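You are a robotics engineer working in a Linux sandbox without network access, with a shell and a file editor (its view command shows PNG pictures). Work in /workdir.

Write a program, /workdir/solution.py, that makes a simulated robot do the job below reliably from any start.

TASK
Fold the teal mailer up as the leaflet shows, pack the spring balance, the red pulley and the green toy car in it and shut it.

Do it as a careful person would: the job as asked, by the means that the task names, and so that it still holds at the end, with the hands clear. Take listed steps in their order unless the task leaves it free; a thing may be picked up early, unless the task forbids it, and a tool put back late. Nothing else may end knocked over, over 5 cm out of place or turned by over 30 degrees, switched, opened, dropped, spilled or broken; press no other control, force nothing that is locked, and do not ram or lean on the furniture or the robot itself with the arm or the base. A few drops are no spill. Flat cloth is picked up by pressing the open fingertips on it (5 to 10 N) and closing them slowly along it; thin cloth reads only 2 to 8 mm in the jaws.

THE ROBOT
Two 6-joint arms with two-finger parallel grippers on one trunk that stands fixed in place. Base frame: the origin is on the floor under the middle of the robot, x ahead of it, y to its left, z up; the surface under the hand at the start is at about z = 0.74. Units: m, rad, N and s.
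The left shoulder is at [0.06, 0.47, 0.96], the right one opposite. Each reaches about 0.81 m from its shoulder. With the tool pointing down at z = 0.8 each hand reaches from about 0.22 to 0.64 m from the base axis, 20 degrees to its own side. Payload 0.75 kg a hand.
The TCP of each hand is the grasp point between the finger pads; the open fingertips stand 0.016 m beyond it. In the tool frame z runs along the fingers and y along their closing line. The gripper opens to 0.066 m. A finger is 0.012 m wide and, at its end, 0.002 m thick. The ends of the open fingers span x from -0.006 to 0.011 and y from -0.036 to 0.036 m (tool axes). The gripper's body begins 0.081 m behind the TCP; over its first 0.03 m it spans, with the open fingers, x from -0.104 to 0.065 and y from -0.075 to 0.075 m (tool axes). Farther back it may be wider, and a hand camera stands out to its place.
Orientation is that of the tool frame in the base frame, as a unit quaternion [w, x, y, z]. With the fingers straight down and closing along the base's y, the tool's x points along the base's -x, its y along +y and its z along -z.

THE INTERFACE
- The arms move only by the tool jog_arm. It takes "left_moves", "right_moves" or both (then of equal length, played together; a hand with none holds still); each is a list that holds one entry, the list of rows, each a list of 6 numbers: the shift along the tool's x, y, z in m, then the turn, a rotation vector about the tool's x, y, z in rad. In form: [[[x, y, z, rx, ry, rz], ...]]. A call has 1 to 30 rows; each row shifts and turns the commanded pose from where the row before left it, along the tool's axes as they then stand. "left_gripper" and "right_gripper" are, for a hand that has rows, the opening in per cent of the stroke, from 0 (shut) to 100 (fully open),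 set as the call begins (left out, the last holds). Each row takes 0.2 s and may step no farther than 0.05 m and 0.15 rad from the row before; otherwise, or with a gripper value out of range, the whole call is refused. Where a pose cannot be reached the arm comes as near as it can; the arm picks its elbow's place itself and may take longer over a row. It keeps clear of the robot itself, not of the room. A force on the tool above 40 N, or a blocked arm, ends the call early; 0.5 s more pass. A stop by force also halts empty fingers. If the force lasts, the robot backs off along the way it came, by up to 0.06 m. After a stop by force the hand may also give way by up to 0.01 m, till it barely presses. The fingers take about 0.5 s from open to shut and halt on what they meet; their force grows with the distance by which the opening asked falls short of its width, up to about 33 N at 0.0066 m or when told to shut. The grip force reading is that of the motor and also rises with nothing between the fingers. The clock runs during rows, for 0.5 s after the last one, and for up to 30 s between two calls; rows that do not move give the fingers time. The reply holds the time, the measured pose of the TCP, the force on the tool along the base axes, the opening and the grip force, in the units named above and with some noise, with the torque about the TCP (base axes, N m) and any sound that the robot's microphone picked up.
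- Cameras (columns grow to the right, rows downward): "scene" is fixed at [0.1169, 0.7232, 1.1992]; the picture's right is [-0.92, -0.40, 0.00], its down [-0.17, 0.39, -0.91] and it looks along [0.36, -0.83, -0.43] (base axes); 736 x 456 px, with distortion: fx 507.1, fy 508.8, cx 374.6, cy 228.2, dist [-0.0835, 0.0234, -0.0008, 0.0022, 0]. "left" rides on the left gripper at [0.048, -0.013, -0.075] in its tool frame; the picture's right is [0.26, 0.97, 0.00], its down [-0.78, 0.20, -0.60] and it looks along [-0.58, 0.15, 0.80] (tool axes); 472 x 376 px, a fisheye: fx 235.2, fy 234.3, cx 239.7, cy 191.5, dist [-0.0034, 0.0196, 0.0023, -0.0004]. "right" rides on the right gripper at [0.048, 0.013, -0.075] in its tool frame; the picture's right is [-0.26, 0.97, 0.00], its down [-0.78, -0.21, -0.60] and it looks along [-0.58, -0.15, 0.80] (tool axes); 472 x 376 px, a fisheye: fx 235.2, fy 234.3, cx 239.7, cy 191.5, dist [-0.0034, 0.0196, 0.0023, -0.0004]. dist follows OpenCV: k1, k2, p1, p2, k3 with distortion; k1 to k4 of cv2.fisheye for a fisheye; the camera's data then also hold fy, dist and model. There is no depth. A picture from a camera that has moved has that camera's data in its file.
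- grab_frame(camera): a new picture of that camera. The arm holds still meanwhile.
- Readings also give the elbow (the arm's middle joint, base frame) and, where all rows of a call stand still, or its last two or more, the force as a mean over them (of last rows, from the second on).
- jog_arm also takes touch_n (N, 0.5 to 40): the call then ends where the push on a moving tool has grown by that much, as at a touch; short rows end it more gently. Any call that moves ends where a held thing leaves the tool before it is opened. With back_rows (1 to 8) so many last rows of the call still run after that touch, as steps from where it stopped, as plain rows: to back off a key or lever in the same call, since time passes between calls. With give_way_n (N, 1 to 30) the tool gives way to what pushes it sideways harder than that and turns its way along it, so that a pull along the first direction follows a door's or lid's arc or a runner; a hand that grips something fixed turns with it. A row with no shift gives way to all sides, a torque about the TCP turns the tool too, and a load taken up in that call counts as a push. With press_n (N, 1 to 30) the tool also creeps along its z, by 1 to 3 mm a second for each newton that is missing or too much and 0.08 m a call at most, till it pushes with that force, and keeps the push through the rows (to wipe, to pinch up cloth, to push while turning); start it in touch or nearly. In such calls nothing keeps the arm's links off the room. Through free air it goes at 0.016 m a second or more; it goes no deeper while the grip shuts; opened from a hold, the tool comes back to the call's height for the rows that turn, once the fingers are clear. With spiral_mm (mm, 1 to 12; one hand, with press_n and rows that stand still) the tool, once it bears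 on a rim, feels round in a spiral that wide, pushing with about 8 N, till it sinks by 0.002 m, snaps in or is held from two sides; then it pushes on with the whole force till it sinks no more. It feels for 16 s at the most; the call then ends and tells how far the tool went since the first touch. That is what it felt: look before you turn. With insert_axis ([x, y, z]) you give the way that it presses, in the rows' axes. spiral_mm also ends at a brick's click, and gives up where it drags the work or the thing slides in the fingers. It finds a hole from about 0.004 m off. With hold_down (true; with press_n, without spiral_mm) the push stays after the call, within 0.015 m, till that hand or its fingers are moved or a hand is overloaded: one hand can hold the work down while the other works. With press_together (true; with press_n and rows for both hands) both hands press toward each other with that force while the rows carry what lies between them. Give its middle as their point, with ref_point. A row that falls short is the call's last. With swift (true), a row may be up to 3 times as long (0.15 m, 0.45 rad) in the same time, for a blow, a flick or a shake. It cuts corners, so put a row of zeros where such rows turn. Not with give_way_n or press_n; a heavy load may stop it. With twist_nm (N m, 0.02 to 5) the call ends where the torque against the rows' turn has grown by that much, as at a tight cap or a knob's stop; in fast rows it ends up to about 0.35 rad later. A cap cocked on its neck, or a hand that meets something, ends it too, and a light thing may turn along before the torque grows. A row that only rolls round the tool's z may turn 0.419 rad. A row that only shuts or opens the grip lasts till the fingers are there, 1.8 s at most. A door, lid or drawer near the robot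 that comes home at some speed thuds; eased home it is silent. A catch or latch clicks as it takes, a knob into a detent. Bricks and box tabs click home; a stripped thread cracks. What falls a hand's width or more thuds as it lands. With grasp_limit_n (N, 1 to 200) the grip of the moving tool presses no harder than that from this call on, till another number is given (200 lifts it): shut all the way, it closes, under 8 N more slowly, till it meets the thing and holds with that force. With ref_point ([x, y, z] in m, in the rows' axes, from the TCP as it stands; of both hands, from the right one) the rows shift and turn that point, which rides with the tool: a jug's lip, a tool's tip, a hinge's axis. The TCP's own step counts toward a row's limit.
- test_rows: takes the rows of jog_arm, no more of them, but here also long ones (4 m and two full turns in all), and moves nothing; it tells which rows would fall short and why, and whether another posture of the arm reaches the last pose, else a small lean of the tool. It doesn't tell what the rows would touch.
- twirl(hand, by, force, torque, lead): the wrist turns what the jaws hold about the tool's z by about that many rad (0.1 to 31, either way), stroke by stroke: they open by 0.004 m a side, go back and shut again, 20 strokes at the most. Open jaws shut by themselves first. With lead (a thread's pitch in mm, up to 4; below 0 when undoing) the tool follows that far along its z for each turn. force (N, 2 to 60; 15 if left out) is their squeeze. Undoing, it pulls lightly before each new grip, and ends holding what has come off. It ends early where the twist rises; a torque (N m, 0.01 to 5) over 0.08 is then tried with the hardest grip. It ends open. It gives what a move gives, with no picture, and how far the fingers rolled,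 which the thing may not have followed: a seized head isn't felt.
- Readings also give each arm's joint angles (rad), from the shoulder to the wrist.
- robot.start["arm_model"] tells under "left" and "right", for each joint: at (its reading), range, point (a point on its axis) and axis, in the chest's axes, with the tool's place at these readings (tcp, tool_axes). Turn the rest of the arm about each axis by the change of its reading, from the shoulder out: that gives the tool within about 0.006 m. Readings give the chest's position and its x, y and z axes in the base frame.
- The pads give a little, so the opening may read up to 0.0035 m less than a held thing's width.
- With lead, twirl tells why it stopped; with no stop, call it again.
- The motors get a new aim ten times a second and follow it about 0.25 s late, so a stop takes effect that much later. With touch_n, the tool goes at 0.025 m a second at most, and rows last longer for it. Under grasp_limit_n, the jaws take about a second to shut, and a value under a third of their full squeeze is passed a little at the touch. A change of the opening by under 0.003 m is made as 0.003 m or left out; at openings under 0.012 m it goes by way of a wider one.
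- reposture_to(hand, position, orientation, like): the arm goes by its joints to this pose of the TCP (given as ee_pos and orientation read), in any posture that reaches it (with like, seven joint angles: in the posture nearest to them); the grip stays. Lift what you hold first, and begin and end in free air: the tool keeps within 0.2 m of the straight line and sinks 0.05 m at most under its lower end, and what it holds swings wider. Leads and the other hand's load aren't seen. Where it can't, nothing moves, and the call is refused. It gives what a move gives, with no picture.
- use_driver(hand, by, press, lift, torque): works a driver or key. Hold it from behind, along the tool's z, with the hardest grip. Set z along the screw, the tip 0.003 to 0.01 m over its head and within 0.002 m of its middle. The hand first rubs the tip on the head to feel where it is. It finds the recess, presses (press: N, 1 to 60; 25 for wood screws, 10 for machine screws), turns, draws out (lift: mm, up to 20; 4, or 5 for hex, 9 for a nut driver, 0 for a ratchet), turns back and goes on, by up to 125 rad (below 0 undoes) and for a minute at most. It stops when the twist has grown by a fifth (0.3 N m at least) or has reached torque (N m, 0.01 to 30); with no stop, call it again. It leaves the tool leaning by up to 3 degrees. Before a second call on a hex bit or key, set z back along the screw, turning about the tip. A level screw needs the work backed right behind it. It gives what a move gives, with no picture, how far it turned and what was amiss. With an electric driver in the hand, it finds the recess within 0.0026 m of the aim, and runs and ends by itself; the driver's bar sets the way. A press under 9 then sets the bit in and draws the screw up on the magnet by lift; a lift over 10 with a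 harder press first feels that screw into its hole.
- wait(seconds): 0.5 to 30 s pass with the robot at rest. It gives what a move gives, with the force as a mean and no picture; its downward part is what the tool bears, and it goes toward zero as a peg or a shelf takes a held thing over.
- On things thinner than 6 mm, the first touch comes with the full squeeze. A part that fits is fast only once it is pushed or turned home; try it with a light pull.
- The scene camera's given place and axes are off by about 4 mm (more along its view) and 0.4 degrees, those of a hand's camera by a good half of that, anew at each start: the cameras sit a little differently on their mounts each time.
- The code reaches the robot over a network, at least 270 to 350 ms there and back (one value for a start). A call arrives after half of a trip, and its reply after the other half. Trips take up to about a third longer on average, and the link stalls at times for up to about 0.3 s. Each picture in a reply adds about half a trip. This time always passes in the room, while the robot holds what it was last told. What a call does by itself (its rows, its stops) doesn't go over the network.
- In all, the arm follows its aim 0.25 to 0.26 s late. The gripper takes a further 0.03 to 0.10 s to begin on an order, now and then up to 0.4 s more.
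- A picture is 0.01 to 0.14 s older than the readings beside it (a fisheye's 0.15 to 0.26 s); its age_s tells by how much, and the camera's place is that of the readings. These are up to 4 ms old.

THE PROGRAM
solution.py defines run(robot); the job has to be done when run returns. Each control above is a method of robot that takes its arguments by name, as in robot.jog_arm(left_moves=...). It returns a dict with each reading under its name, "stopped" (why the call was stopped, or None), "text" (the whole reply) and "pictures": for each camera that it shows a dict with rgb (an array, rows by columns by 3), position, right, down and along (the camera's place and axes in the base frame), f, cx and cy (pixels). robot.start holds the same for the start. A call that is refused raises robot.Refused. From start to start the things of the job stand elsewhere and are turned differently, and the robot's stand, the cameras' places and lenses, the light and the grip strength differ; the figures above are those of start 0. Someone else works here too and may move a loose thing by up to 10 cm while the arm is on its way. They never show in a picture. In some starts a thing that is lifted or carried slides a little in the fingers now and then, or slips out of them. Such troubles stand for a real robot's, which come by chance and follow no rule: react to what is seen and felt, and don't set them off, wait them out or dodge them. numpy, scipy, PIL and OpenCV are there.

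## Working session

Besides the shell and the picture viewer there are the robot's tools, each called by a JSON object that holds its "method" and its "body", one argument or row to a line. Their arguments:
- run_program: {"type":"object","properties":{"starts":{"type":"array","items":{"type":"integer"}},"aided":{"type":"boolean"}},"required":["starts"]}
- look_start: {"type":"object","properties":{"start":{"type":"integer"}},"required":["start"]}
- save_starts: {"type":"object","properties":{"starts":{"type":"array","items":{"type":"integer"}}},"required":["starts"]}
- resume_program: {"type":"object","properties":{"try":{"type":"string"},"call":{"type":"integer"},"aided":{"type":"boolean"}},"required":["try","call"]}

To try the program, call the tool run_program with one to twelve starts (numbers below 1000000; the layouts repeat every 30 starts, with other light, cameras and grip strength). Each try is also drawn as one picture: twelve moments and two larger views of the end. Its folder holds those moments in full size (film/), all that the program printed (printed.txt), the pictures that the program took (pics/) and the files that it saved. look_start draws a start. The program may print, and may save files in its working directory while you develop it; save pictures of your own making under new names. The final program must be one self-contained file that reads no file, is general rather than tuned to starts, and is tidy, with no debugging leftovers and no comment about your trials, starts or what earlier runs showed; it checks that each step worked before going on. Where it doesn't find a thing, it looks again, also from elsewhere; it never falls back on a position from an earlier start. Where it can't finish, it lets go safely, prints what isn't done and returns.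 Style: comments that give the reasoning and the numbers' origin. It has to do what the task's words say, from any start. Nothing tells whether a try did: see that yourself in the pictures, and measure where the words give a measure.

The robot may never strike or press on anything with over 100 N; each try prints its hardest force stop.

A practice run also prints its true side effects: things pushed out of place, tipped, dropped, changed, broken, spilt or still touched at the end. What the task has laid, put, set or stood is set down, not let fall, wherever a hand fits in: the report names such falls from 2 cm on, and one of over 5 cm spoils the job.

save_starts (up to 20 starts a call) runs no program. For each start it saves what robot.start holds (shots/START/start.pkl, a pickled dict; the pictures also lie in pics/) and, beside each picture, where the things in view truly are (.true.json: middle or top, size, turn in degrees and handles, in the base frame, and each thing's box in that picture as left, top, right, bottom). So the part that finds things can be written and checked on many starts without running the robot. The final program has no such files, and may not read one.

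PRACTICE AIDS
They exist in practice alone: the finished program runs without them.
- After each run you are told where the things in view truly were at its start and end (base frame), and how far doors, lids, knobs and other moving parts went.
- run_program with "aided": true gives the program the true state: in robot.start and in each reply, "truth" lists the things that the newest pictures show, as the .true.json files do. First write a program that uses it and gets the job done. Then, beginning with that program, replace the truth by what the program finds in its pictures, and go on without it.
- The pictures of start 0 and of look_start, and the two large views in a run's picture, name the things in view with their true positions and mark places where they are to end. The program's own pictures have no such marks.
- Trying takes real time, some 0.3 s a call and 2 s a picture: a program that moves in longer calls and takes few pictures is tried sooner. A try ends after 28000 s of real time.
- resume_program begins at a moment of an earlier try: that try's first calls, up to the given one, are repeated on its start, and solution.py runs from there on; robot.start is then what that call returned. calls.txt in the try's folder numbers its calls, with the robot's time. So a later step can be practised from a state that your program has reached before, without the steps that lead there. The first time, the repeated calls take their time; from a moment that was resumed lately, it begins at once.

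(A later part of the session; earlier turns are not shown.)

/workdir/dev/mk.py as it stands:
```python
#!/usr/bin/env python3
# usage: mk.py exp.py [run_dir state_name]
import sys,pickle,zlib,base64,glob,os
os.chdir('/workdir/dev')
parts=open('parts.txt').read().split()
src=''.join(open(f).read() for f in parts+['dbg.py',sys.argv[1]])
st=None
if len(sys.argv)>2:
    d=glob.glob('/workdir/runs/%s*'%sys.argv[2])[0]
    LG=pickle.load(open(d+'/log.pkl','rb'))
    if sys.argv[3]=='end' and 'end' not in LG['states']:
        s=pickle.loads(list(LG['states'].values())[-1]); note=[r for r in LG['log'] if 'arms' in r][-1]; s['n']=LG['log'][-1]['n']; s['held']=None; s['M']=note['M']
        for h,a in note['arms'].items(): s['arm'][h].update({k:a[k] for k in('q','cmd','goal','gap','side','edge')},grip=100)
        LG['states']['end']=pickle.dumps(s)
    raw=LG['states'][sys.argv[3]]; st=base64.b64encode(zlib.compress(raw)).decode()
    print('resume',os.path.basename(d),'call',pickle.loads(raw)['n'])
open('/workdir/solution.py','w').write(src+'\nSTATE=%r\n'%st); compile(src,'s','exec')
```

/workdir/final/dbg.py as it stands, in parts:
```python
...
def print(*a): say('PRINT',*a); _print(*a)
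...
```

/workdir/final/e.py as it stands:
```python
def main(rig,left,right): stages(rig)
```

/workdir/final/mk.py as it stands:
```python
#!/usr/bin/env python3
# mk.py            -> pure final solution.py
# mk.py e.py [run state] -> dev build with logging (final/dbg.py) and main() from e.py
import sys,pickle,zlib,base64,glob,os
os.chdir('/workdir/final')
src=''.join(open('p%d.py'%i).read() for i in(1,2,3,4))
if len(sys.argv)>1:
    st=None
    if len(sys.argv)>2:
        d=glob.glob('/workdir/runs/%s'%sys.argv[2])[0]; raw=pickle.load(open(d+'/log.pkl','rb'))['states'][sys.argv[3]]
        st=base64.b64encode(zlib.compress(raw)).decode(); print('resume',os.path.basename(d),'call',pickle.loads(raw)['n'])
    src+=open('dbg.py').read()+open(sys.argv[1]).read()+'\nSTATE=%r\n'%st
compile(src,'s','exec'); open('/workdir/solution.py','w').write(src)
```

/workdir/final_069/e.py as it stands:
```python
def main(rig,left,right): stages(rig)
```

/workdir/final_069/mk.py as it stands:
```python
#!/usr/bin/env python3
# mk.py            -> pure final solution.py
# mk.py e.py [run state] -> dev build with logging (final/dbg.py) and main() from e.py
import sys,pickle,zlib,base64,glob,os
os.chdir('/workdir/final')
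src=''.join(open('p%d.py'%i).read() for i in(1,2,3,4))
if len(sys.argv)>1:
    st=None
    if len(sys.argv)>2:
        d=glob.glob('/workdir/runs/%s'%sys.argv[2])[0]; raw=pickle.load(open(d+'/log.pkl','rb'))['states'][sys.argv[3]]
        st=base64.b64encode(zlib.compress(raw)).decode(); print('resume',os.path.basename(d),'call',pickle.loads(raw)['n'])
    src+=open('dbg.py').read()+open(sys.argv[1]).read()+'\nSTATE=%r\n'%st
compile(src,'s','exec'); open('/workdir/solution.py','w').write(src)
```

```bash
cd /workdir && grep -n "^def hold_floor" -B12 -A130 solution.py | cut -d- -f2- | head -200; grep -n "^def recover" -A40 solution.py
```

```text
    hand.travel(moved(T, 0, high * .3, high), 0)
    hand.arrive(moved(T, z=10))
    hand.touch(T, 2.5)
    hand.bear(force)
    return force


def hold_flap(hand):
    """On the flat side flap, out of the way of the front and back wall."""
    return press_on(hand, aim(90, 60), (0, 160, CARD), vec(.009, 0, TIP), 15, 70)


1381:def hold_floor(hand):
    """Inside on the floor. Far to the left the right arm does not reach the middle, and may stay
    nearer to its own side as long as the ears there are not folded in."""
    v = 15
    if hand.side == 'right' and hand.rig.angles['right back ear'] < 20:
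        v = np.interp(hand.rig.mailer[1, 3], (.09, .2), (15, 58))
    return press_on(hand, aim(100, 58, (0, 0, 1)), (-16, v, CARD), vec(-.004, 0, TIP), 15, 90)


def hold_ridge(hand):
    """On top of a rolled side wall. At 50 degrees the finger rail is 12 mm clear of the tuck."""
    return press_on(hand, aim(90, 50, (-1, 0, 0)), (-5, 84, 64), MIDDLE, 10, 40)


WALL_GRIP = jaws(84.8, 46, 90, u=-20, lean=34)


def hold_wall(hand):
    """Grips a rolled side wall, which also keeps the box from turning."""
    hand.work_with(MIDDLE)
    hand.travel(moved(WALL_GRIP, -20, 0, 55), 36)
    hand.arrive(WALL_GRIP)
    hand.go(gap=0, still=3)
    if hand.arm.gap < 4:        # the double wall is 10 mm thick
        raise Setback('the wall is not between the fingers')
    hand.go(push=(0, 0, -5), rows=2, still=1)
    return 5


def release(rig):
    """Takes the holding hand off the mailer."""
    if not rig.hold:
        return
    hand, how, rig.hold = Hand(rig, rig.hold.side), rig.hold.how, None
    hand.go(push=(0, 0, 0), rows=2)
    if how is hold_wall:
        hand.go(gap=36, still=2)
        hand.shift(-20, 0, 60)
        return
    hand.shift(z=7, rows=2)
    if how is hold_ridge:       # shut fingertips can wedge on the ridge and would lift the box
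        hand.go(gap=12, still=2)
    hand.go(backed(hand.goal(), -80 / hand.goal()[2, 2]))


# ==================================================================================================
# Moving the mailer on the table
# ==================================================================================================

SLIDING = 5     # N on a fingertip: its pad holds at about 1 of the load, the card slides at 0.3


def haul(rig, sides):
    """The arms give 3 mm a newton sideways, so push is added till the fingertips have arrived."""
    arms = [rig.arms[side] for side in sides]
    for _ in range(4):
        lag = {a.side: (apply(a.goal, a.point) - apply(a.true(), a.point)) * (1e3, 1e3, 0)
               for a in arms}
        if max(map(np.linalg.norm, lag.values())) < 3:
            break
        rig.move({a.side: [a.goal] for a in arms}, rows=2, still=1,
                 push={a.side: a.push + np.clip(.3 * lag[a.side], -2, 2) for a in arms})


def drag(hand, target):
    """Slides the mailer with the hand that presses on its floor. One fingertip cannot turn it."""
    rig = hand.rig
    way = target[:3, 3] - rig.mailer[:3, 3]
    pull = rig.mailer[:3, :3].T @ unit(way) * hand.mirror * SLIDING / 3
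    hand.go(push=(0, 0, -SLIDING), rows=2)
    hand.go(hand.local(pose(p=way) @ hand.arm.goal), push=pull - (0, 0, SLIDING),
            step=.008, still=1)
    haul(rig, [hand.side])
    rig.mailer = pose(p=way) @ rig.mailer
    release(rig)


def straighten(hand, target):
    """Slides and turns the box with the hand that grips its wall."""
    rig = hand.rig
    hand.go(push=(0, 0, 0), rows=2)
    grip = inv(rig.mailer) @ hand.arm.goal
    hand.go([hand.local(between(rig.mailer, target, t) @ grip) for t in steps(0, 1, .2)],
            step=.008, turn=.05, still=2)
    rig.mailer = target
    release(rig)


# Where fingertips may press the blank, as (u, v): the farther apart, the better they turn it.
PRESS_SPOTS = ((0, 180), (0, 125), (35, 60), (85, 108), (165, 60))


def turn_blank(rig, target, spots):
    """Slides and turns the blank under the shut fingertips of both hands."""
    hands, point, start = [Hand(rig, side) for side in SIDES], vec(.009, 0, TIP), rig.mailer
    axes, spot = {}, {}
    for hand in hands:
        hand.work_with(point)
        axes[hand.side] = hand.mirrored(pose(aim(90, 65)))[:3, :3]
        # Nearer than x = 0.275 the finger rail would meet the robot's stand.
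        options = [vec(u, v, CARD) * hand.mirror / 1e3 for u, v in spots]
        spot[hand.side] = next((p for p in options if min(apply(start, p)[0], apply(target, p)[0])
                                > .275), options[-1])

    def poses(places, z=0):
        return {side: [tip_at(axes[side], apply(M, spot[side]) * 1e3 + (0, 0, z), point)
                       for M in places] for side in SIDES}

    for hand in hands:
        hand.travel(hand.local(poses([start], 70)[hand.side][0]), 0)
    rig.move(poses([start], 10), free=True)
    rig.settle(*SIDES)
    for hand in hands:
        hand.touch(hand.local(poses([start])[hand.side][0]), 2.5)
        axes[hand.side] = hand.arm.goal[:3, :3]
        spot[hand.side] = apply(inv(start) @ hand.arm.goal, point)
        hand.bear(SLIDING)
    down, pull = vec(0, 0, -SLIDING), {}
    for side in SIDES:
        way = apply(target, spot[side]) - apply(start, spot[side])
        pull[side] = way / (np.linalg.norm(way) + .004) * SLIDING / 3 + down
    rig.move(poses([between(start, target, t) for t in steps(0, 1, .2)]), pull, step=.008, still=2)
    haul(rig, SIDES)
    rig.mailer = target
    rig.move(poses([target]), dict.fromkeys(SIDES, down))
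    rig.move(poses([target], 8), dict.fromkeys(SIDES, (0, 0, 0)), rows=3)
    rig.move(poses([target], 60), free=True)


# ==================================================================================================
# Front wall, back wall and ears
2016:def recover(rig):
2017-    """After a setback: frees what is pinched, draws back along the fingers and lets the box go."""
2018-    for side in SIDES:
2019-        hand, arm = Hand(rig, side), rig.arms[side]
2020-        arm.push, arm.goal = np.zeros(3), arm.true()
2021-        if (rig.hold and rig.hold.side == side) or hand.place()[2] > 200:
2022-            continue
2023-        pinching = arm.opening < OPEN / 2 and arm.gap > 1 and not rig.load
2024-        try:
2025-            hand.shift(z=2, gap=arm.gap + 25 if pinching else None, still=2, grasp_limit_n=200)
2026-            hand.go(moved(backed(hand.goal(), 45), z=10), step=.012)
2027-        except Setback as setback:
2028-            print(f'The {side} hand could not draw back all the way: {setback}')
2029-    release(rig)
2030-
2031-
2032-def recentre(rig, strictly=False):
2033-    """Brings the mailer back to where both arms can work on it, if it has wandered off."""
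2034-    for _ in range(3):
2035-        distance, angle = apart(rig.mailer, rig.bench)
2036-        flat = max(rig.angles['left outer'], rig.angles['right outer']) < 8
2037-        straight = np.degrees(angle) < (5 if strictly else 8) or not (flat or rig.locked)
2038-        if distance < (.012 if strictly else .025) and straight:
2039-            return
2040-        if rig.locked:
2041-            hand = max((Hand(rig, side) for side in rig.locked),
2042-                       key=lambda h: joints(h.side, h.world(WALL_GRIP)) is not None)
2043-            take_hold(hand, hold_wall)
2044-            straighten(hand, rig.bench)
2045-        elif flat:
2046-            release(rig)
2047-            turn_blank(rig, rig.bench, PRESS_SPOTS[:1])
2048-        else:
2049-            take_hold(Hand(rig, 'left'), hold_floor)
2050-            drag(Hand(rig, 'left'), rig.bench)
2051-        observe(rig)
2052-
2053-
2054-def work(what, done, action, holder, *outcomes, enough=None, tries=3, last=False):
2055-    """Repeats action(attempt) till done(angles), with the holder (hand, way to hold) in place.
2056-
```

```bash
cd /workdir && sed -n 1680,1728p solution.py; sed -n 215,322p solution.py
```

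```text
    hand.arrive(finger((217, low), 58))
    hand.go()
    hand.go([finger((202, low), 54), finger((172, low + 4), 50)], step=.008)
    if hand.error()[1] > 14:
        raise Setback('the finger met the edge of the flap')
    for outer, rise in ((25, 48), (50, 48), (70, 50), (90, 52)):
        hand.go(finger(on_inner(outer, 3, 15, 15), rise), step=.008)
    for top, rise in ((20, 52), (40, 54), (60, 56), (80, 58), (95, 60)):
        hand.go(finger(on_inner(91, top, 15, 15), rise), step=.005)
    hand.dwell(5)
    hand.go([finger(on_inner(outer, top, 15, 15), 56)
             for outer, top in ((88, 60), (65, 45), (40, 40))], step=.008)
    hand.shift(v=25)


def roll_over(hand):
    """The inner finger carries the open L over the ears, and the closing jaws turn it down."""
    def finger(outer, bend, rise, gap, out=0):
        top = min(bend - 10, 92)        # the top crease takes the first right angle
        return jaws(*on_inner(outer, top, bend - top, 41) + (out, 0), rise, gap, INNER)

    hand.travel(finger(45, 57, 62, 56, 55), 56)
    hand.go(finger(45, 57, 62, 56, 12), free=True)
    for stage in ((50, 60, 65), (70, 72, 70), (83, 85, 72), (85, 105, 74)):
        hand.go(finger(*stage, 56), step=.006)
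    for stage in ((87, 120, 77, 52), (89, 135, 82, 42), (90, 150, 87, 33)):
        hand.go(finger(*stage), gap=stage[-1], push=(0, 0, -3), rows=3)
    hand.go(jaws(79, hand.place()[2], 90), gap=22, push=(0, 0, 0), rows=3)


def curl_over(hand):
    """For a flap that has been rolled and has sprung out again, and so is curled too tightly for
    roll_over: the outer finger stands the wall up, then the inner one turns the curl down."""
    def finger(outer, off=2):
        return jaws(*on_outer(outer, 42, off), min(outer - 4, 50), OPEN, OUTER)

    start = min(hand.rig.angles[hand.own('outer')], 70)
    hand.travel(moved(finger(start - 4, 8), v=40), OPEN)
    hand.go(finger(start - 4, 8), free=True)
    for outer in steps(start, 90, 18):
        hand.go(finger(outer), push=(0, -2.5, 0), step=.006)
    for top, inner, rise in ((47, 64, 50), (58, 70, 58), (70, 76, 68), (82, 82, 80)):
        tip = on_inner(90, top, inner, 17)
        gap = (90 - tip[0]) / cos_sin(rise)[1]      # keeps the outer finger on the wall's outside
        hand.go(jaws(*tip, rise, gap, INNER), gap=gap, push=(0, -2.5, -2), rows=3, still=1)
    hand.go(jaws(81, 45, 90), gap=20, push=(0, 0, 0), rows=2)


def roll_side(hand):
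    q2 = np.pi - inner + CRANK
    R = (rotation((0, 0, q0)) @ rotation((0, q1 + q2 - np.pi / 2, 0))).T @ T[:3, :3] @ FLANGE.T
    f = -1 if flipped else 1
    q3, q5 = np.arctan2(f * R[1, 0], -f * R[2, 0]), np.arctan2(f * R[0, 1], f * R[0, 2])
    return vec(s * q0, q1, q2, s * q3, f * np.arccos(np.clip(R[0, 0], -1, 1)), s * q5)


def jacobian(side, q, point):
    """How a point of the tool moves with each joint, one row a joint."""
    p = apply(forward(side, q), point)
    return np.array([apply(forward(side, q + d), point) - p for d in np.eye(6) * 1e-5]) / 1e-5


def sag_and_band(side, q):
    """How far each joint sags from its command, and the half width of its friction band (rad).

    Both grow at shoulder and elbow with the lever of the weight that they bear. The factors are
    fitted to the difference between commanded and read angles in free air.
    """
    T, elbow, wrist = links(side, q)
    base, gripper = shoulder(side), wrist + T[:3, 2] * .1
    outward = vec(np.cos(q[0]), -LEFTWARD[side] * np.sin(q[0]), 0)
    upper = (.6 * (elbow - base) + (wrist - base) + 1.5 * (gripper - base)) @ outward
    fore = ((wrist - elbow) + 1.5 * (gripper - elbow)) @ outward
    return (vec(0, .0154 * upper, .013 * fore, 0, 0, 0),
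            vec(.0017, .0117 * upper, .014 * fore, .003, .004, .003))


class Arm:
    """Readings and calibration of one arm, and the commands that bring it where it should be."""

    def __init__(self, side, start):
        self.side = side
        self.offsets = np.zeros(6)      # true joint angles less the read ones
        self.mount = np.eye(4)          # correction of the hand camera's given pose
        self.heading = np.zeros(6)      # the way each joint last turned: friction holds it back
        self.trim = np.zeros((3, 6))    # learnt rest of the friction, indexed by the heading
        self.push = np.zeros(3)         # force that the command leans on the work with, base axes
        self.point = vec(0, 0, TIP)     # the point of the tool that works
        self.opening = OPEN             # as last asked, mm
        self.table = 1.                 # height at which a fingertip last felt the table, mm
        self.update(start)
        self.halted()

    def update(self, reply):
        side = self.side
        w, *xyz = reply[side + '_orientation']
        self.read = pose(Rotation.from_quat([*xyz, w]).as_matrix(), reply[side + '_ee_pos'])
        # Seven angles are read; the third belongs to no joint. The pose is read more finely.
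        self.posture = list(reply[side + '_joint angles'])
        self.q = joints(side, self.read, self.posture[5] < 0)
        if self.q is None:
            self.q = np.delete(self.posture, 2)
        self.gap = reply[side + '_finger_gap'] * 1e3
        self.force = vec(*reply[side + '_force'])

    def true(self):
        return forward(self.side, self.q + self.offsets)

    def halted(self):
        """After a stop the robot holds the place it is at, so its command is known only roughly."""
        self.command = forward(self.side, self.q - sag_and_band(self.side, self.q)[0])
        self.command_known = False
        self.goal = self.true()
        self.heading = np.zeros(6)

    def plan(self, goals, push=None):
        """Commands for these true poses, while the push changes evenly to a new one."""
        before = self.push
        self.push = before if push is None else vec(*push)
        last, heading, commands = self.q, self.heading, []
        for i, goal in enumerate(goals, 1):
            q = joints(self.side, goal)
            if q is None:
                raise Setback('out of reach')
            q = q - self.offsets
            turning = abs(q - last) > .001
            heading = np.where(turning, np.sign(q - last), heading)
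            last = np.where(turning, q, last)
            give = jacobian(self.side, q, self.point) / STIFFNESS[:, None]
            more = give @ (self.push - before)
            # A joint that stands still meets its friction on the side where its load grows.
            heading = np.where(~turning & (abs(more) > .002), np.sign(more), heading)
            sag, band = sag_and_band(self.side, q)
            friction = heading * band - self.trim[heading.astype(int), range(6)]
            lean = give @ before + more * i / len(goals)
            commands.append(forward(self.side, q + lean - sag + friction))
        self.heading = heading
        return commands

    def learn(self, q_before):
        """Trims the friction model by half of the error left after a move through free air."""
        if not self.command_known:
            return
        sag, band = sag_and_band(self.side, self.q)
        error = self.q - joints(self.side, self.command) - sag + self.heading * band
        if abs(error[0]) > .012 or np.linalg.norm(self.force) > 11:     # something is in the way
            return
        for j, way in enumerate(self.heading.astype(int)):
            rest = error[j] - self.trim[way, j]
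            # A joint that has not moved shows only that its friction is at least so large.
            if way and ((self.q[j] - q_before[j]) * way > .001 or rest * way < 0):
                self.trim[way, j] += .5 * np.clip(rest, -.006, .006)
        self.trim[0] = (self.trim[1] + self.trim[-1]) / 2


class Rig:
    """The robot, and all that is known of the things on the table."""
```

```bash
cd /workdir && cp solution.py /workdir/solution_073.py && cat > solution.py <<'E'
def run(robot):
    print(robot.start['text'][:1500])
E
sed -n 360,395p runs/073_start78/calls.txt | tr '\n' ';'; grep -n "    def travel" -A32 solution_073.py; grep -n "    def arrive" -A12 solution_073.py; grep -n "^def to_lookout" -A25 solution_073.py;  grep -n "^def observe" -A40 solution_073.py
```

```text
360 839.8 s jog_arm;361 843.6 s jog_arm;362 844.8 s jog_arm;363 845.1 s grab_frame;364 845.6 s grab_frame;365 851.3 s jog_arm;366 852.5 s jog_arm;367 854.1 s jog_arm;368 856.4 s jog_arm;369 858.2 s jog_arm;370 859.6 s jog_arm;371 861.0 s jog_arm;372 862.4 s jog_arm;373 864.4 s jog_arm;374 866.0 s jog_arm;375 867.7 s jog_arm;376 869.1 s jog_arm;377 870.1 s jog_arm;378 871.9 s jog_arm;379 873.5 s jog_arm;380 875.0 s jog_arm;381 876.2 s jog_arm;382 877.2 s jog_arm;383 878.6 s jog_arm;384 880.4 s jog_arm;385 881.6 s jog_arm;386 882.8 s jog_arm;387 884.6 s jog_arm;388 891.2 s jog_arm;389 892.2 s reposture_to;390 894.0 s jog_arm;391 899.2 s jog_arm;392 900.2 s reposture_to;393 900.5 s grab_frame;394 901.0 s grab_frame;395 901.5 s grab_frame;1295:    def travel(self, T, gap=None):
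1296-        """Goes a long way through free air."""
1297-        self.arm.push = np.zeros(3)
1298-        width = self.arm.gap if gap is None else gap
1299-        way = route(self.rig, self.side, self.world(T), width, bool(self.rig.load))
1300-        self.go([self.local(W) for W in way], gap=gap, step=.045, turn=.14, free=True)
1301-        if not self.arm.command_known:
1302-            self.rig.anchor(self.side, self.arm.command)
1303-
1304-    def arrive(self, poses, **options):
1305-        """Goes the last bit through free air and gets there exactly."""
1306-        self.go(poses, free=True, **options)
1307-        self.rig.settle(self.side)
1308-
1309-    def dwell(self, seconds):
1310-        """Card creeps while it is held bent; after 30 s it takes no more set."""
1311-        self.rig.call('wait', seconds=seconds)
1312-        self.go()
1313-
1314-    def touch(self, T, above):
1315-        """Feels down for a surface expected at pose T; returns how far above T it was met (mm).
1316-
1317-        The steps are worth about 4 N each at this posture, which stands out from the friction.
1318-        """
1319-        J = jacobian(self.side, self.arm.q, self.arm.point)[:, 2]
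1320-        step = np.clip(4e3 * (J * J / STIFFNESS).sum(), 1, 3)
1321-        self.go(moved(T, z=above + step), step=.004)
1322-        limit = max(self.upward_force() + 4, 6.5)
1323-        for height in np.arange(above, -4 - 3 * step, -step):
1324-            self.go(moved(T, z=height))
1325-            if self.upward_force() > limit:
1326-                height += self.error()[2]
1327-                self.arm.goal = self.arm.true()
1304:    def arrive(self, poses, **options):
1305-        """Goes the last bit through free air and gets there exactly."""
1306-        self.go(poses, free=True, **options)
1307-        self.rig.settle(self.side)
1308-
1309-    def dwell(self, seconds):
1310-        """Card creeps while it is held bent; after 30 s it takes no more set."""
1311-        self.rig.call('wait', seconds=seconds)
1312-        self.go()
1313-
1314-    def touch(self, T, above):
1315-        """Feels down for a surface expected at pose T; returns how far above T it was met (mm).
1316-
1943:def to_lookout(hand, u=0, v=0, z=0):
1944-    """Brings the hand, open, to its lookout, or as near to that as the arm gets unstretched."""
1945-    for out in range(v, v + 200, 10):
1946-        T = moved(LOOKOUT, u, out, z)
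1947-        q = joints(hand.side, hand.world(T))
1948-        if q is not None and q[2] > .45:
1949-            break
1950-    distance, opening = apart(hand.goal(), T)[0], hand.arm.opening
1951-    if distance > .012:     # near the card, shut fingers stay shut on the way
1952-        hand.travel(T, OPEN if distance < .03 or opening > OPEN / 2 else opening)
1953-    if hand.arm.opening < OPEN:
1954-        hand.go(gap=OPEN, still=1)
1955-
1956-
1957-def look_at(hand, target, nearest):
1958-    """Takes a picture of a point from above, from as near and as steeply as the card allows."""
1959-    for rise, distance in itertools.product((80, 68, 55), np.arange(nearest, .36, .04)):
1960-        # The camera looks inward past the fingers; its clear view lies 15 degrees off the tool's z.
1961-        R = aim(200, rise) @ Ry(15)
1962-        T = pose(R, target - aim(200, rise)[:, 2] * distance - R @ (.048, 0, -.075))
1963-        if off_card(hand.rig, hand.side, T, OPEN) > .03:
1964-            hand.travel(hand.local(T), OPEN)
1965-            break
1966-    return hand.rig.look(hand.side)
1967-
1968-
1969:def observe(rig, *outcomes, aside=0):
1970-    """Measures the mailer's pose and creases anew. `outcomes` are the angles it may now have.
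1971-
1972-    The free hands look from `aside` mm beyond their lookouts.
1973-    """
1974-    outcomes = outcomes or ({},)
1975-    hands = [Hand(rig, side) for side in SIDES if not rig.busy(side)]
1976-
1977-    def fits(views, M):
1978-        return [fit_mailer(views, M, rig.angles, outcome, rig.known) for outcome in outcomes]
1979-
1980-    def best(views, candidates):
1981-        fit = max(candidates, key=lambda candidate: merit(views, *candidate))
1982-        return fit, (support(views, *fit) > .5).mean()
1983-
1984-    # A true fit finds over 80 per cent of its edges. With less, the mailer may have been moved.
1985-    for elsewhere in ((0, aside, 0), (-20, aside + 40, 40)):
1986-        for hand in hands:
1987-            to_lookout(hand, *elsewhere)
1988-        pictures = [rig.look(camera) for camera in [hand.side for hand in hands] + ['scene']]
1989-        views = [View(picture, rig.camera_pose(picture)) for picture in pictures]
1990-        fit, seen = best(views, fits(views, rig.mailer))
1991-        if seen < .78:
1992-            M = search_widely(views, rig.mailer, {**rig.angles, **outcomes[0]})
1993-            fit, seen = best(views, [fit] + fits(views, M))
1994-        if seen >= .78:
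1995-            break
1996-    if seen < .5:
1997-        raise Stuck('the mailer cannot be made out')
1998-    rig.mailer, rig.angles = fit
1999-
2000-
2001-def take_hold(hand, how):
2002-    """Holds the mailer down. Holding can shift it a little, so it is measured afterwards."""
2003-    rig = hand.rig
2004-    if rig.hold and (rig.hold.side, rig.hold.how) == (hand.side, how):
2005-        return
2006-    if rig.hold:
2007-        release(rig)
2008-        observe(rig)
2009-    before = rig.mailer
```

{"method": "resume_program", "body": {
  "try": "073_start78",
  "call": 382
}}

```text
start 78: the program ran to its end; ended at 877 s after 0 calls; force stops 1, the hardest at 40 N; side effects: kit box is still touched; picture: runs/074_start78/film.png
truly, at the start (base frame, m): teal mailer middle [0.361, 0.218, 0.741], turned -105.0 degrees; spring balance middle [0.391, -0.142, 0.77], turned -35.0 degrees; teal mailer inside top [0.365, 0.217, 0.743], turned -105.0 degrees; red pulley middle [0.429, -0.083, 0.77], turned -35.0 degrees; green toy car middle [0.349, -0.198, 0.774], turned -35.0 degrees; green car rear left wheel middle [0.336, -0.177, 0.768], turned to 0.0 degrees (shut 0.0, open 360.0); green car front left wheel middle [0.374, -0.203, 0.768], turned to 0.0 degrees (shut 0.0, open 360.0); goods board middle [0.388, -0.14, 0.754], turned -35.0 degrees; teal mailer right outer wall middle [0.33, 0.105, 0.741], turned to -0.0 degrees (shut 90.0, open 0.0); teal mailer right front ear middle [0.253, 0.135, 0.741], turned to -0.0 degrees (shut 90.0, open 0.0); teal mailer right wall top middle [0.322, 0.073, 0.741], turned to 0.0 degrees (shut 90.0, open 0.0); teal mailer front wall middle [0.281, 0.24, 0.741], turned to 0.0 degrees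 (shut 90.0, open 0.0); teal mailer right inner wall middle [0.313, 0.042, 0.741], turned to 0.0 degrees (shut 90.0, open 0.0); teal mailer right back ear middle [0.412, 0.092, 0.741], turned to 0.0 degrees (shut 90.0, open 0.0); teal mailer back wall middle [0.442, 0.197, 0.741], turned to -0.0 degrees (shut 90.0, open 0.0); teal mailer right lid wing middle [0.496, 0.08, 0.741], turned to 0.0 degrees (shut 90.0, open 0.0)
truly, at the end (base frame, m): teal mailer middle [0.349, 0.118, 0.741], turned -92.0 degrees; spring balance middle [0.391, -0.142, 0.77], turned -35.0 degrees; teal mailer inside top [0.353, 0.118, 0.743], turned -92.0 degrees; red pulley middle [0.429, -0.083, 0.77], turned -35.0 degrees; green toy car middle [0.349, -0.198, 0.774], turned -35.0 degrees; teal mailer right inner wall middle [0.346, 0.036, 0.773], turned to 99.2 degrees (shut 90.0, open 0.0); teal mailer right front ear middle [0.315, 0.034, 0.771], turned to 89.5 degrees (shut 90.0, open 0.0); teal mailer right outer wall middle [0.346, 0.029, 0.771], turned to 89.6 degrees (shut 90.0, open 0.0); teal mailer right wall top middle [0.346, 0.033, 0.801], turned to 80.0 degrees (shut 90.0, open 0.0); teal mailer front wall middle [0.294, 0.119, 0.771], turned to 87.6 degrees (shut 90.0, open 0.0); teal mailer right back ear middle [0.378, 0.032, 0.771], turned to 89.5 degrees (shut 90.0, open 0.0); teal mailer left front ear middle [0.32, 0.205, 0.771], turned to 86.1 degrees (shut 90.0, open 0.0); teal mailer back wall middle [0.404, 0.116, 0.771], turned to 87.8 degrees (shut 90.0, open 0.0); teal mailer left back ear middle [0.383, 0.204, 0.771], turned to 85.3 degrees (shut 90.0, open 0.0); teal mailer left outer wall middle [0.353, 0.236, 0.742], turned to 0.3 degrees (shut 90.0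, open 0.0); teal mailer right lid wing middle [0.403, 0.017, 0.853], turned to 1.5 degrees (shut 90.0, open 0.0)
truly, parts that move: green car rear left wheel turns from 0 (shut) to 360 (open) degrees: 0 at the start, 0 to 0 on the way, 0 at the end; green car front left wheel turns from 0 (shut) to 360 (open) degrees: 0 at the start, 0 to 0 on the way, 0 at the end; teal mailer right outer wall turns from 90 (shut) to 0 (open) degrees: -0 at the start, -7.8 to 92.2 on the way, 89.6 at the end; teal mailer right front ear turns from 90 (shut) to 0 (open) degrees: -0 at the start, -6.2 to 145.5 on the way, 89.5 at the end; teal mailer right wall top turns from 90 (shut) to 0 (open) degrees: 0 at the start, -0.5 to 90.1 on the way, 80 at the end; teal mailer front wall turns from 90 (shut) to 0 (open) degrees: 0 at the start, 0 to 139.1 on the way, 87.6 at the end; teal mailer right inner wall turns from 90 (shut) to 0 (open) degrees: 0 at the start, -0.3 to 110.7 on the way, 99.2 at the end; teal mailer right back ear turns from 90 (shut) to 0 (open) degrees: 0 at the start, -8.9 to 147 on the way, 89.5 at the end
clock: 877.2
left_ee_pos: [0.3247, 0.1375, 0.7569]
left_orientation: [0.171, 0.72, -0.642, 0.203]
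left_force: [-0.3, 0.0, 2.0]
left_wrist_torque: [-0.04, 0.02, 0.04]
left_finger_gap: 0.0003
left_grasp_force: 0.7
left_joint angles: [0.745, 0.511, 0.0, 2.136, 1.393, 0.335, 1.121]
left_elbow: [0.2061, 0.3351, 1.1931]
right_ee_pos: [0.3357, 0.0271, 0.7836]
right_orientation: [0.167, 0.036, 0.985, -0.014]
right_force: [1.0, 3.5, -0.5]
right_wrist_torque: [0.11, -0.08, 0.03]
right_finger_gap: 0.0197
right_grasp_force: 0.1
right_joint angles: [1.176, 0.913, 0.0, 1.086, -0.367, 1.079, 1.412]
right_elbow: [0.1649, -0.217, 1.0962]
right joints allow a turn about the tool's z of: [1.571, -4.363]
chest position: [-0.0, 0.0001, 0.96]
chest axes: [[1.0, 0.0, 0.0], [0.0, 1.0, 0.0], [0.0, 0.0, 1.0]]
stops so far: 1, the hardest at 40 N
stopped in row 1 (left hand): the force on the tool passed its limit at 40 N (the readings are from after the stop); the commanded pose is now the measured one
```

```bash
cd /workdir && python3 final/mk.py && cmp solution.py solution_073.py && echo same && wc -l solution.py && ls runs/074_start78 runs/074_start78/film
```

```text
same
2609 solution.py
runs/074_start78:
calls.txt
film
film.png
printed.txt
solution.py

runs/074_start78/film:
00_0s.png
01_23s.png
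02_60s.png
03_86s.png
04_126s.png
05_160s.png
06_261s.png
07_352s.png
08_499s.png
09_631s.png
10_828s.png
11_877s.png
```

View /workdir/runs/074_start78/film.png

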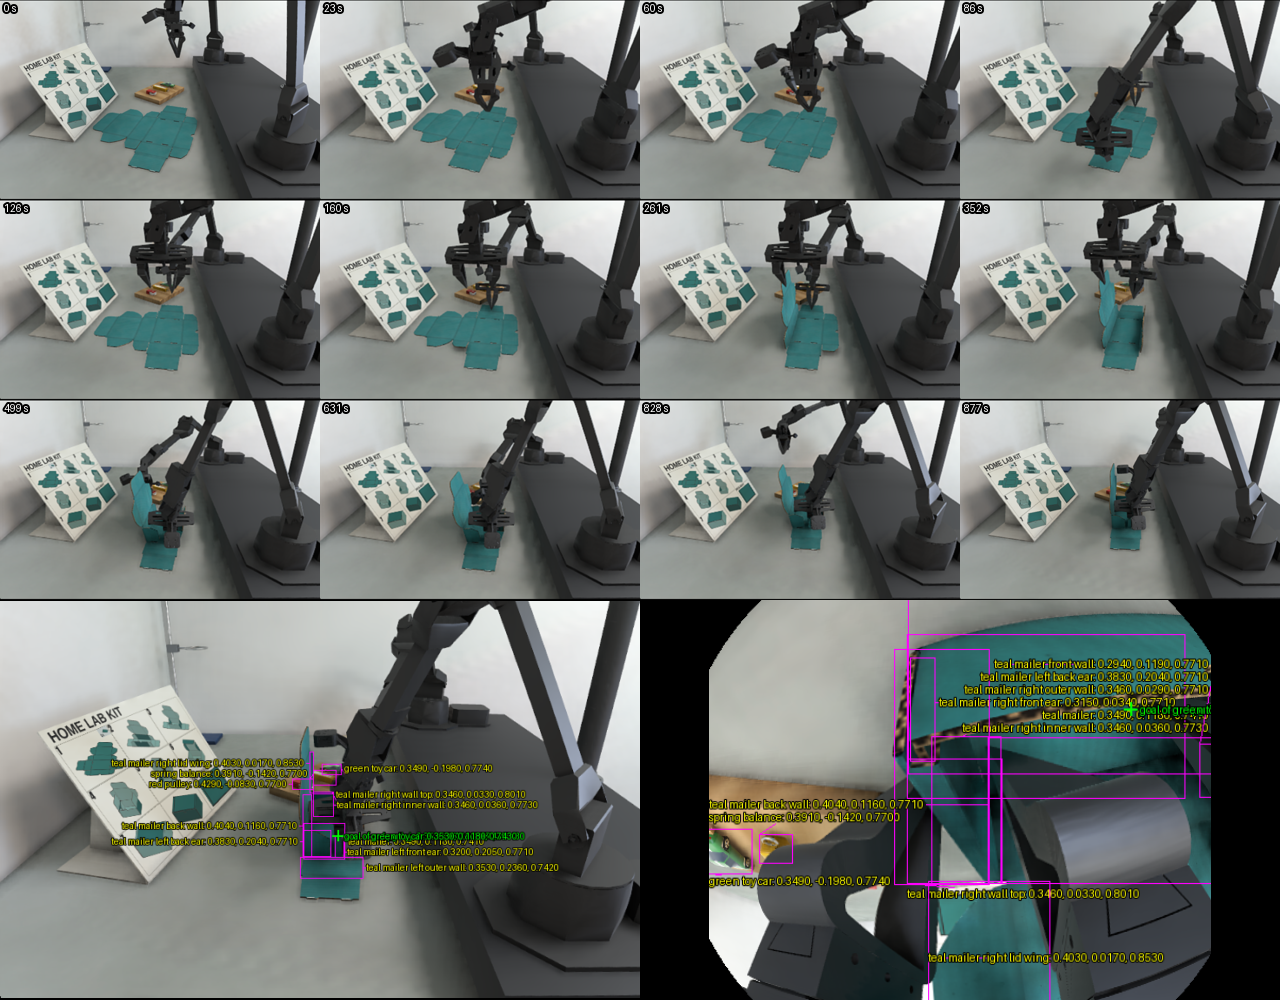

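```bash
cd /workdir && grep -H "Setback" runs/0[4-7]*/printed.txt | cut -c1-200 | awk -F: '{ $1=$1; print }' | sed 's/printed.txt//' | head -70
```

```text
runs/058_start7/ Error route 710 < travel 517 < to_look 774 < flat_views 777 < prepare 791 <run_path>.Setback  out of reach
runs/064_start18/ Setback (green toy car)  out of reach
runs/064_start18/ Setback (green toy car)  out of reach
runs/064_start18/ Setback (green toy car)  out of reach
runs/064_start18/ Setback (green toy car)  out of reach
runs/064_start18/ Setback (green toy car)  out of reach
runs/064_start18/ Setback (green toy car)  out of reach
runs/064_start18/ Setback (green toy car)  out of reach
runs/064_start18/ Setback (green toy car)  out of reach
runs/064_start18/ Setback (green toy car)  out of reach
runs/066_start18/ Setback (stand the lid up)  out of reach
runs/066_start18/ Setback (stand the lid up)  out of reach
runs/066_start18/ Setback (stand the lid up)  out of reach
runs/066_start18/ Setback (stand the lid up)  out of reach
runs/068_start48/ Setback (square the walls)  something is in the way
runs/069_start34/ Setback (green toy car)  it slipped out
runs/069_start35/ Setback (green toy car)  out of reach
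runs/069_start37/ Setback (raise the front wall)  stopped in row 1 (left hand)  the force on the tool passed its limit at 40 N (the readings are from after the stop); the commanded pose is 
runs/069_start37/ Setback (raise the front wall)  stopped in row 2 (left hand)  the force on the tool passed its limit at 40 N (the readings are from after the stop); the commanded pose is 
runs/069_start37/ Setback (raise the left wall)  the finger met the edge of the flap
runs/073_start66/ Setback (raise the left wall)  the finger met the edge of the flap
runs/073_start78/ Setback (roll the right wall)  stopped in row 1 (left hand)  the force on the tool passed its limit at 40 N (the readings are from after the stop); the commanded pose is n
```

```bash
cd /workdir && sed -n 2130,2235p solution.py
```

```text
                 (middle[0] + x, middle[1] + y * s, z))
        for _ in range(40):
            q = joints(side, T)
            if q is not None and q[2] > .55 and q[1] < 1.1:
                break
            T[:2, 3] += unit((shoulder(side) - T[:3, 3])[:2]) * .01
        sweep_to(rig, side, T)
        add_sighting(rig, rig.look(side))
    sweep_to(rig, side, parked(rig, side))


def see_board(hand):
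    """Looks over the right part of the table till the whole board is in view."""
    rig, least = hand.rig, np.inf
    for spot in ((.44, -.26), (.44, -.08), (.5, -.42), (.3, -.35)):
        target = vec(*spot, TABLE + BOARD_TOP)
        for _ in range(3):
            picture = look_at(hand, target, .32)
            found = find_board(picture, rig.camera_pose(picture))
            if found is None:
                break
            target = found[0][:3, 3]
            if found[1] < least:
                rig.board, least = found
            if least < 12:
                return
    if rig.board is None:
        raise Stuck('the board with the goods is not to be seen')


def look_round(rig, left, right):
    """Finds blank and board, and calibrates the arms."""
    if not rig.places:
        for camera in ('left', 'scene', 'right'):
            add_sighting(rig, Picture(rig, rig.robot.start, camera))
    for side, arm in rig.arms.items():
        rig.anchor(side, forward(side, joints(side, parked(rig, side)) - arm.offsets))
        arm.goal = arm.true()
    for side, y in (('left', .1), ('right', -.15), ('left', .35)):
        if not rig.places:
            survey(rig, side, FAR[:1], (.36, y))
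    if not rig.places:
        raise Stuck('the mailer is not to be seen')
    for side in SIDES:
        survey(rig, side, FAR, rig.mailer[:2, 3])
    see_board(right)
    choose_bench(rig, ROOM_FLAT)
    sweep_to(rig, 'right', parked(rig, 'right'))
    for side in SIDES:
        survey(rig, side, NEAR, rig.bench[:2, 3])
        if sum(s.picture.camera == side for s in rig.sightings) < 4:
            raise Setback(f'the {side} hand has seen too little of the blank')


def lay_out(rig, left, right):
    """Brings the blank to the bench. It is sighted anew before each push and after it."""
    for _ in range(5):
        for hand in (left, right):
            to_lookout(hand)
        rig.places.append(rig.mailer)
        seen = [add_sighting(rig, rig.look(camera)) for camera in (*SIDES, 'scene')]
        if not any(seen):
            survey(rig, 'left', FAR, rig.mailer[:2, 3])
            continue
        distance, angle = apart(rig.mailer, rig.bench)
        if distance < .008 and np.degrees(angle) < 3.5:
            return
        turn_blank(rig, rig.bench, PRESS_SPOTS)
    raise Setback('the blank does not come to its place')


# ==================================================================================================
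# Folding
# ==================================================================================================

def fold_walls(rig, left, right):
    holder = (right, hold_flap)
    for end, wall in WALL.items():
        ear = f'left {wall} ear'

        def lift_and_raise(attempt):
            if attempt and rig.angles[wall] < 12:       # the finger did not get under the ear
                rig.angles[ear] = 0.
            work(f'lift the {ear}', lambda a: a[wall] >= 12 or a[ear] > 8,
                 lambda i: lift_edge(left, 78 * end, 85, 49, 36, 8 + i, (0, -150)),
                 holder, {ear: 16}, tries=5)
            take_hold(*holder)
            raise_wall(left, end)

        work(f'raise the {wall} wall', lambda a: a[wall] > 72, lift_and_raise,
             holder, {wall: 84, ear: -6}, tries=4, last=end < 0)


def fold_ears(rig, left, right):
    for hand, end in ((left, -1), (left, 1), (right, 1), (right, -1)):
        ear, other = hand.own(WALL[end] + ' ear'), right if hand is left else left
        work(f'fold the {ear} in', lambda a: a[ear] > 76, lambda i: fold_ear(hand, end),
             (other, hold_floor), {ear: 87, WALL[end]: 77}, last=hand is left and end > 0)


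def fold_side(rig, hand, other):
    if hand.side in rig.locked:
        return
    outer, top, inner = strips = [hand.own(strip) for strip in STRIPS]
    holder = (other, hold_floor)
```

```bash
cd /workdir && sed -n 2296,2609p solution.py
```

```text
         (right, hold_ridge), {'lid': -28, 'tuck': 42}, last=True)


def shut_lid(rig, left, right):
    holder = (right, hold_ridge)

    def poised(angles):
        return 6 < angles['lid'] < 22 and 44 < angles['tuck'] < 68

    def poise(attempt):
        if rig.angles['lid'] < -10:
            swing_lid(left)
        else:
            fold_tuck(left, POISED['lid'])

    def shut(attempt):
        if rig.angles['lid'] < 72:
            work('stand the lid up', poised, poise, holder, POISED, tries=4)
            take_hold(*holder)
            tuck_in(left)
        else:       # the tuck is in, but the lid has crept up
            left.work_with(MIDDLE)
            left.travel(moved(lid_press(72, 10), z=50), 56)
            left.arrive(lid_press(72, 10))
        release(rig)        # the wings come down beside the holding hand
        to_lookout(right)
        press_lid(left)

    # With the tuck outside the front wall, the lid springs back to about 54 degrees.
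    work('shut the lid', lambda a: a['lid'] > 85, shut, holder,
         {'lid': 90, 'tuck': 90}, {'lid': 54, 'tuck': 44}, tries=4)


# ==================================================================================================
# Packing
# ==================================================================================================

ASIDE = 120     # mm beyond its lookout, the left hand leaves the box to the right one


@dataclass
class Load:
    good: Good
    grip: np.ndarray        # the tool's pose in the frame of the good's berth
    way: list               # its poses in the base frame, down to where the good was picked up


def in_box(rig, place):
    return (abs(apply(inv(rig.mailer), place[:3, 3])[:2]) < (.054, .0815)).all()


def stowed(rig, good, place):
    """In the box, and clear of the way that the tuck takes down the front wall."""
    corners = vec((1, 1, 0), (1, -1, 0), (-1, -1, 0), (-1, 1, 0)) * (good.length, good.body[1], 0)
    return in_box(rig, place) and apply(inv(rig.mailer) @ place, corners / 2e3)[:, 0].min() > -.044


def locate(rig, picture, good):
    """Finds a good in a picture roughly, then at the height of the board, table or box under it."""
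    board = find_board(picture, rig.camera_pose(picture))
    if board and board[1] < 8:
        rig.board = board[0]
    place = find_good(rig, picture, good, moved(BOARD_PLANE, 0, 100, -BOARD_TOP / 2e-3), .4)
    if place is None:
        return None
    on_board = (abs(apply(inv(rig.board), place[:3, 3])[:2]) < BOARD_SIZE / 2e3).all()
    floor = TABLE + BOARD_TOP * on_board + CARD / 1e3 * in_box(rig, place)
    return find_good(rig, picture, good, pose(p=(*place[:2, 3], floor)), .1)


def seek(hand, good, first):
    """Looks for a good where it should be, then all round, and measures it from close by."""
    rig = hand.rig
    box, board = rig.mailer[:3, 3], rig.board[:3, 3]
    for target in (first, board, (box + board) / 2, box, board + (-.12, 0, 0), board + (0, -.15, 0),
                   board + (.12, 0, 0), box + (-.08, .15, 0)):
        place = locate(rig, look_at(hand, target, .28), good)
        if place is not None:
            place = locate(rig, look_at(hand, place[:3, 3], .2), good)
        if place is not None:
            return place
    raise Stuck(f'the {good.name} is not to be seen')


def berth(rig, good):
    """The good's pose as it is set down: tilted with the hand, its low edge 2 mm over the floor."""
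    u, v, tilt = good.berth
    z = CARD + 2 + good.body[1] / 2 * cos_sin(tilt)[1]
    return rig.mailer @ pose(Ry(-tilt) @ Rz(-90), vec(u, v, z) / 1e3)


def choose_grasp(hand, good, place, gap):
    """The tool's pose relative to the good as it lies and to its berth.

    The best grasp is clear of the card, upright, and turns the wrist least. Where the hand has to
    roll about the good, it had best roll so that the good arrives level.
    """
    rig, options = hand.rig, []
    for turn, flip, roll in itertools.product((180,) if good is PULLEY else (0, 180),
                                              (0, 180), (0, 20, -20)):
        grip = tip_at(Ry(good.lean) @ Rx(180) @ Rz(flip), (good.grip, 0, 6))
        grasp = pose(Rz(turn) @ Rx(roll)) @ grip
        postures = [joints(hand.side, T) for T in (place @ grasp, berth(rig, good) @ grip)]
        room = min(off_card(rig, hand.side, backed(place @ grasp, d), gap) for d in (0, 30, 60))
        if room > .002 and postures[1] is not None and postures[0][1] < JOINT_HIGH[1] - .06:
            score = (min(room, .008) * 1e3 - max(abs(q[5]) for q in postures)
                     - abs(roll) / 8 - abs(good.berth[2] - roll) / 20)
            options.append((score, grasp, grip))
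    if not options:
        raise Setback('there is no room to grip it')
    return max(options, key=lambda option: option[0])[1:]


def above(T, mm):
    return moved(T, z=mm)


def along_lid(T, mm):
    """Higher by the hand's own tilt away from the lid, but not sideways."""
    return moved(T, *-mm * unit(T[:3, 2] * (1, 0, 1)))


def into_box(T):
    """The way in from the hand's side, over the side wall and in front of the lid's wing."""
    top = along_lid(T, 80)
    return [moved(top, -12, 200 - apply(top, MIDDLE)[1] * 1e3), moved(top, -12), top]


def holding(hand):
    rig = hand.rig
    if rig.load and hand.arm.gap < 8:       # the narrowest of the goods reads 19 mm
        rig.load, rig.fumbled = None, True
    return bool(rig.load)


def pick(hand, good, place, confirmed):
    """Grips a good across its width. `confirmed`: it has been seen twice at this very place."""
    rig, boxed = hand.rig, in_box(hand.rig, place)
    gap, lift = good.body[1] + (10 if boxed else 20), along_lid if boxed else above
    grasp, grip = choose_grasp(hand, good, place, gap)
    T = hand.local(place @ grasp)
    way = into_box(T) if boxed else [above(T, 70)]
    hand.work_with(MIDDLE)
    hand.travel(way[0], gap)
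    hand.arrive(way + [lift(T, 25)])
    # It may have been moved while the arm was on its way. A last look also centres the jaws.
    seen = find_good(rig, rig.look(hand.side), good, place, .09)
    along, across, yaw = (1, 1, 0) if seen is None else to_planar(inv(place) @ seen)
    yaw = (yaw + np.pi / 2) % np.pi - np.pi / 2
    if abs(along) < .012 and abs(across) < .007 and abs(yaw) < .17:
        T = hand.local(place @ planar(0, across, yaw / 2) @ grasp)
    elif not confirmed:
        hand.go(way[::-1], free=True)
        raise Setback('it lies elsewhere now')
    hand.go(T, step=.008, free=True)
    hand.go(gap=0, still=4)
    rig.load = Load(good, grip, [hand.world(step) for step in way + [T]])
    if not holding(hand):
        hand.go(gap=gap, still=2)
        hand.go(way[::-1])
        raise Setback('the jaws came up empty')
    hand.go(lift(T, 25), step=.01)
    hand.go(way[::-1])


def set_down(hand, way, T):
    """Lowers the load from the way's end till it is felt to rest, or to T; lets go and leaves."""
    def over(mm):
        return moved(T, *mm * unit(way[-1][:3, 3] - T[:3, 3]))

    hand.go(over(14), step=.012, free=True)
    limit = max(hand.upward_force() + 6, 9)
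    for height in (9, 6, 3, 0):
        hand.go(over(height))
        if hand.upward_force() > limit:
            break
    hand.rig.load = None
    hand.go(gap=hand.arm.gap + 10, still=3)
    hand.go(way[-1], step=.012)
    hand.go(way[::-1], free=True)


def put_back(hand):
    """Returns what the hand carries to where it was picked up."""
    if holding(hand):
        *way, T = map(hand.local, hand.rig.load.way)
        hand.travel(way[0])
        hand.go(way, free=True)
        set_down(hand, way, T)


def stow(hand):
    rig, good, grip = hand.rig, hand.rig.load.good, hand.rig.load.grip
    T, box = hand.local(berth(rig, good) @ grip), rig.mailer
    way = into_box(T)
    hand.travel(way[0])
    observe(rig, aside=ASIDE)
    if apart(box, rig.mailer)[0] > .008:
        raise Setback('the box has been moved')
    rig.mailer = box        # as measured from close by
    hand.go(way[1:], free=True)
    hand.arrive(along_lid(T, 30), step=.012)
    held = hand.arm.true() @ inv(grip)
    seen = find_good(rig, rig.look(hand.side), good, held, .09, share=.95)
    if not holding(hand):
        raise Setback('it slipped out')
    # If it has slid along the jaws, the hand makes up for that. The look is good to about 7 mm.
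    slid = 0 if seen is None else (inv(held) @ seen)[0, 3]
    if .009 < abs(slid) < .03:
        T = hand.local(berth(rig, good) @ planar(-slid, 0, 0) @ grip)
    set_down(hand, into_box(T), T)


def bring_box(rig):
    """The right shoulder meets its stop at the berths once the box lies beyond y = 0.11."""
    choose_bench(rig, ROOM_BOX)
    recentre(rig, strictly=rig.mailer[1, 3] > .09)
    to_lookout(Hand(rig, 'left'), v=ASIDE)


def pack(hand, good, where):
    """Puts one good in the box, from wherever it lies or falls, till it is seen lying there."""
    rig, place = hand.rig, None
    for attempt in range(9):
        try:
            before, place = place, seek(hand, good, where)
            where = place[:3, 3]
            if stowed(rig, good, place) or (attempt > 4 and in_box(rig, place)):
                return
            pick(hand, good, place, before is not None and apart(before, place)[0] < .005)
            stow(hand)
            where = berth(rig, good)[:3, 3]
        except Setback as setback:
            print(f'Setback ({good.name}): {setback}')
            if rig.load and not holding(hand):
                where = vec(*hand.arm.true()[:2, 3], TABLE)
            recover(rig)
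            put_back(hand)
            observe(rig)
            bring_box(rig)
    raise Stuck(f'could not pack the {good.name}')


def pack_goods(rig, left, right):
    put_back(right)
    bring_box(rig)
    for good in GOODS:
        pack(right, good, rig.board[:3, 3])
    for _ in range(3):      # one may have pushed another aside
        picture = look_at(right, rig.mailer[:3, 3], .24)
        places = [locate(rig, picture, good) for good in GOODS]
        astray = [good for good, place in zip(GOODS, places)
                  if place is None or not stowed(rig, good, place)]
        if not astray:
            break
        for good in astray:
            pack(right, good, rig.mailer[:3, 3])
    observe(rig)


# ==================================================================================================
# The job
# ==================================================================================================

STAGES = [('find the mailer and the goods', look_round),
          ('lay the blank straight', lay_out),
          ('fold up the front and back wall', fold_walls),
          ('fold the ears in', fold_ears),
          ('roll the right wall', fold_right_wall),
          ('roll the left wall', fold_left_wall),
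          ('fold the tuck and the wings', fold_flaps),
          ('pack the goods', pack_goods),
          ('shut the lid', shut_lid)]


def carry_out(rig, stage):
    """Runs a stage. Each skips what is done already, so it can begin afresh when it has failed."""
    for attempt in range(3):
        try:
            if attempt:
                recover(rig)
                if stage not in (look_round, lay_out):
                    observe(rig)
            return stage(rig, Hand(rig, 'left'), Hand(rig, 'right'))
        except (Setback, Stuck) as trouble:
            if attempt == 2:
                raise
            print(f'Beginning afresh: {trouble}')


def let_go(rig):
    """Puts back what is carried and takes both hands away, as far as each of these works."""
    def withdraw(side):
        if not rig.busy(side):      # never open the jaws on a load in the air
            to_lookout(Hand(rig, side))

    for step in (lambda: recover(rig), lambda: put_back(Hand(rig, 'right')),
                 lambda: withdraw('left'), lambda: withdraw('right')):
        try:
            step()
        except Setback as setback:
            print(f'Setback while letting go: {setback}')


def run(robot):
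    rig = Rig(robot)
    for i, (_, stage) in enumerate(STAGES):
        try:
            carry_out(rig, stage)
        except Exception as trouble:        # whatever went wrong, the hands have to come clear
            print(f'Stopped: {trouble}. Not done: ' + '; '.join(name for name, _ in STAGES[i:]))
            let_go(rig)
            return
    print('The goods are packed and the lid is seen shut.')
```

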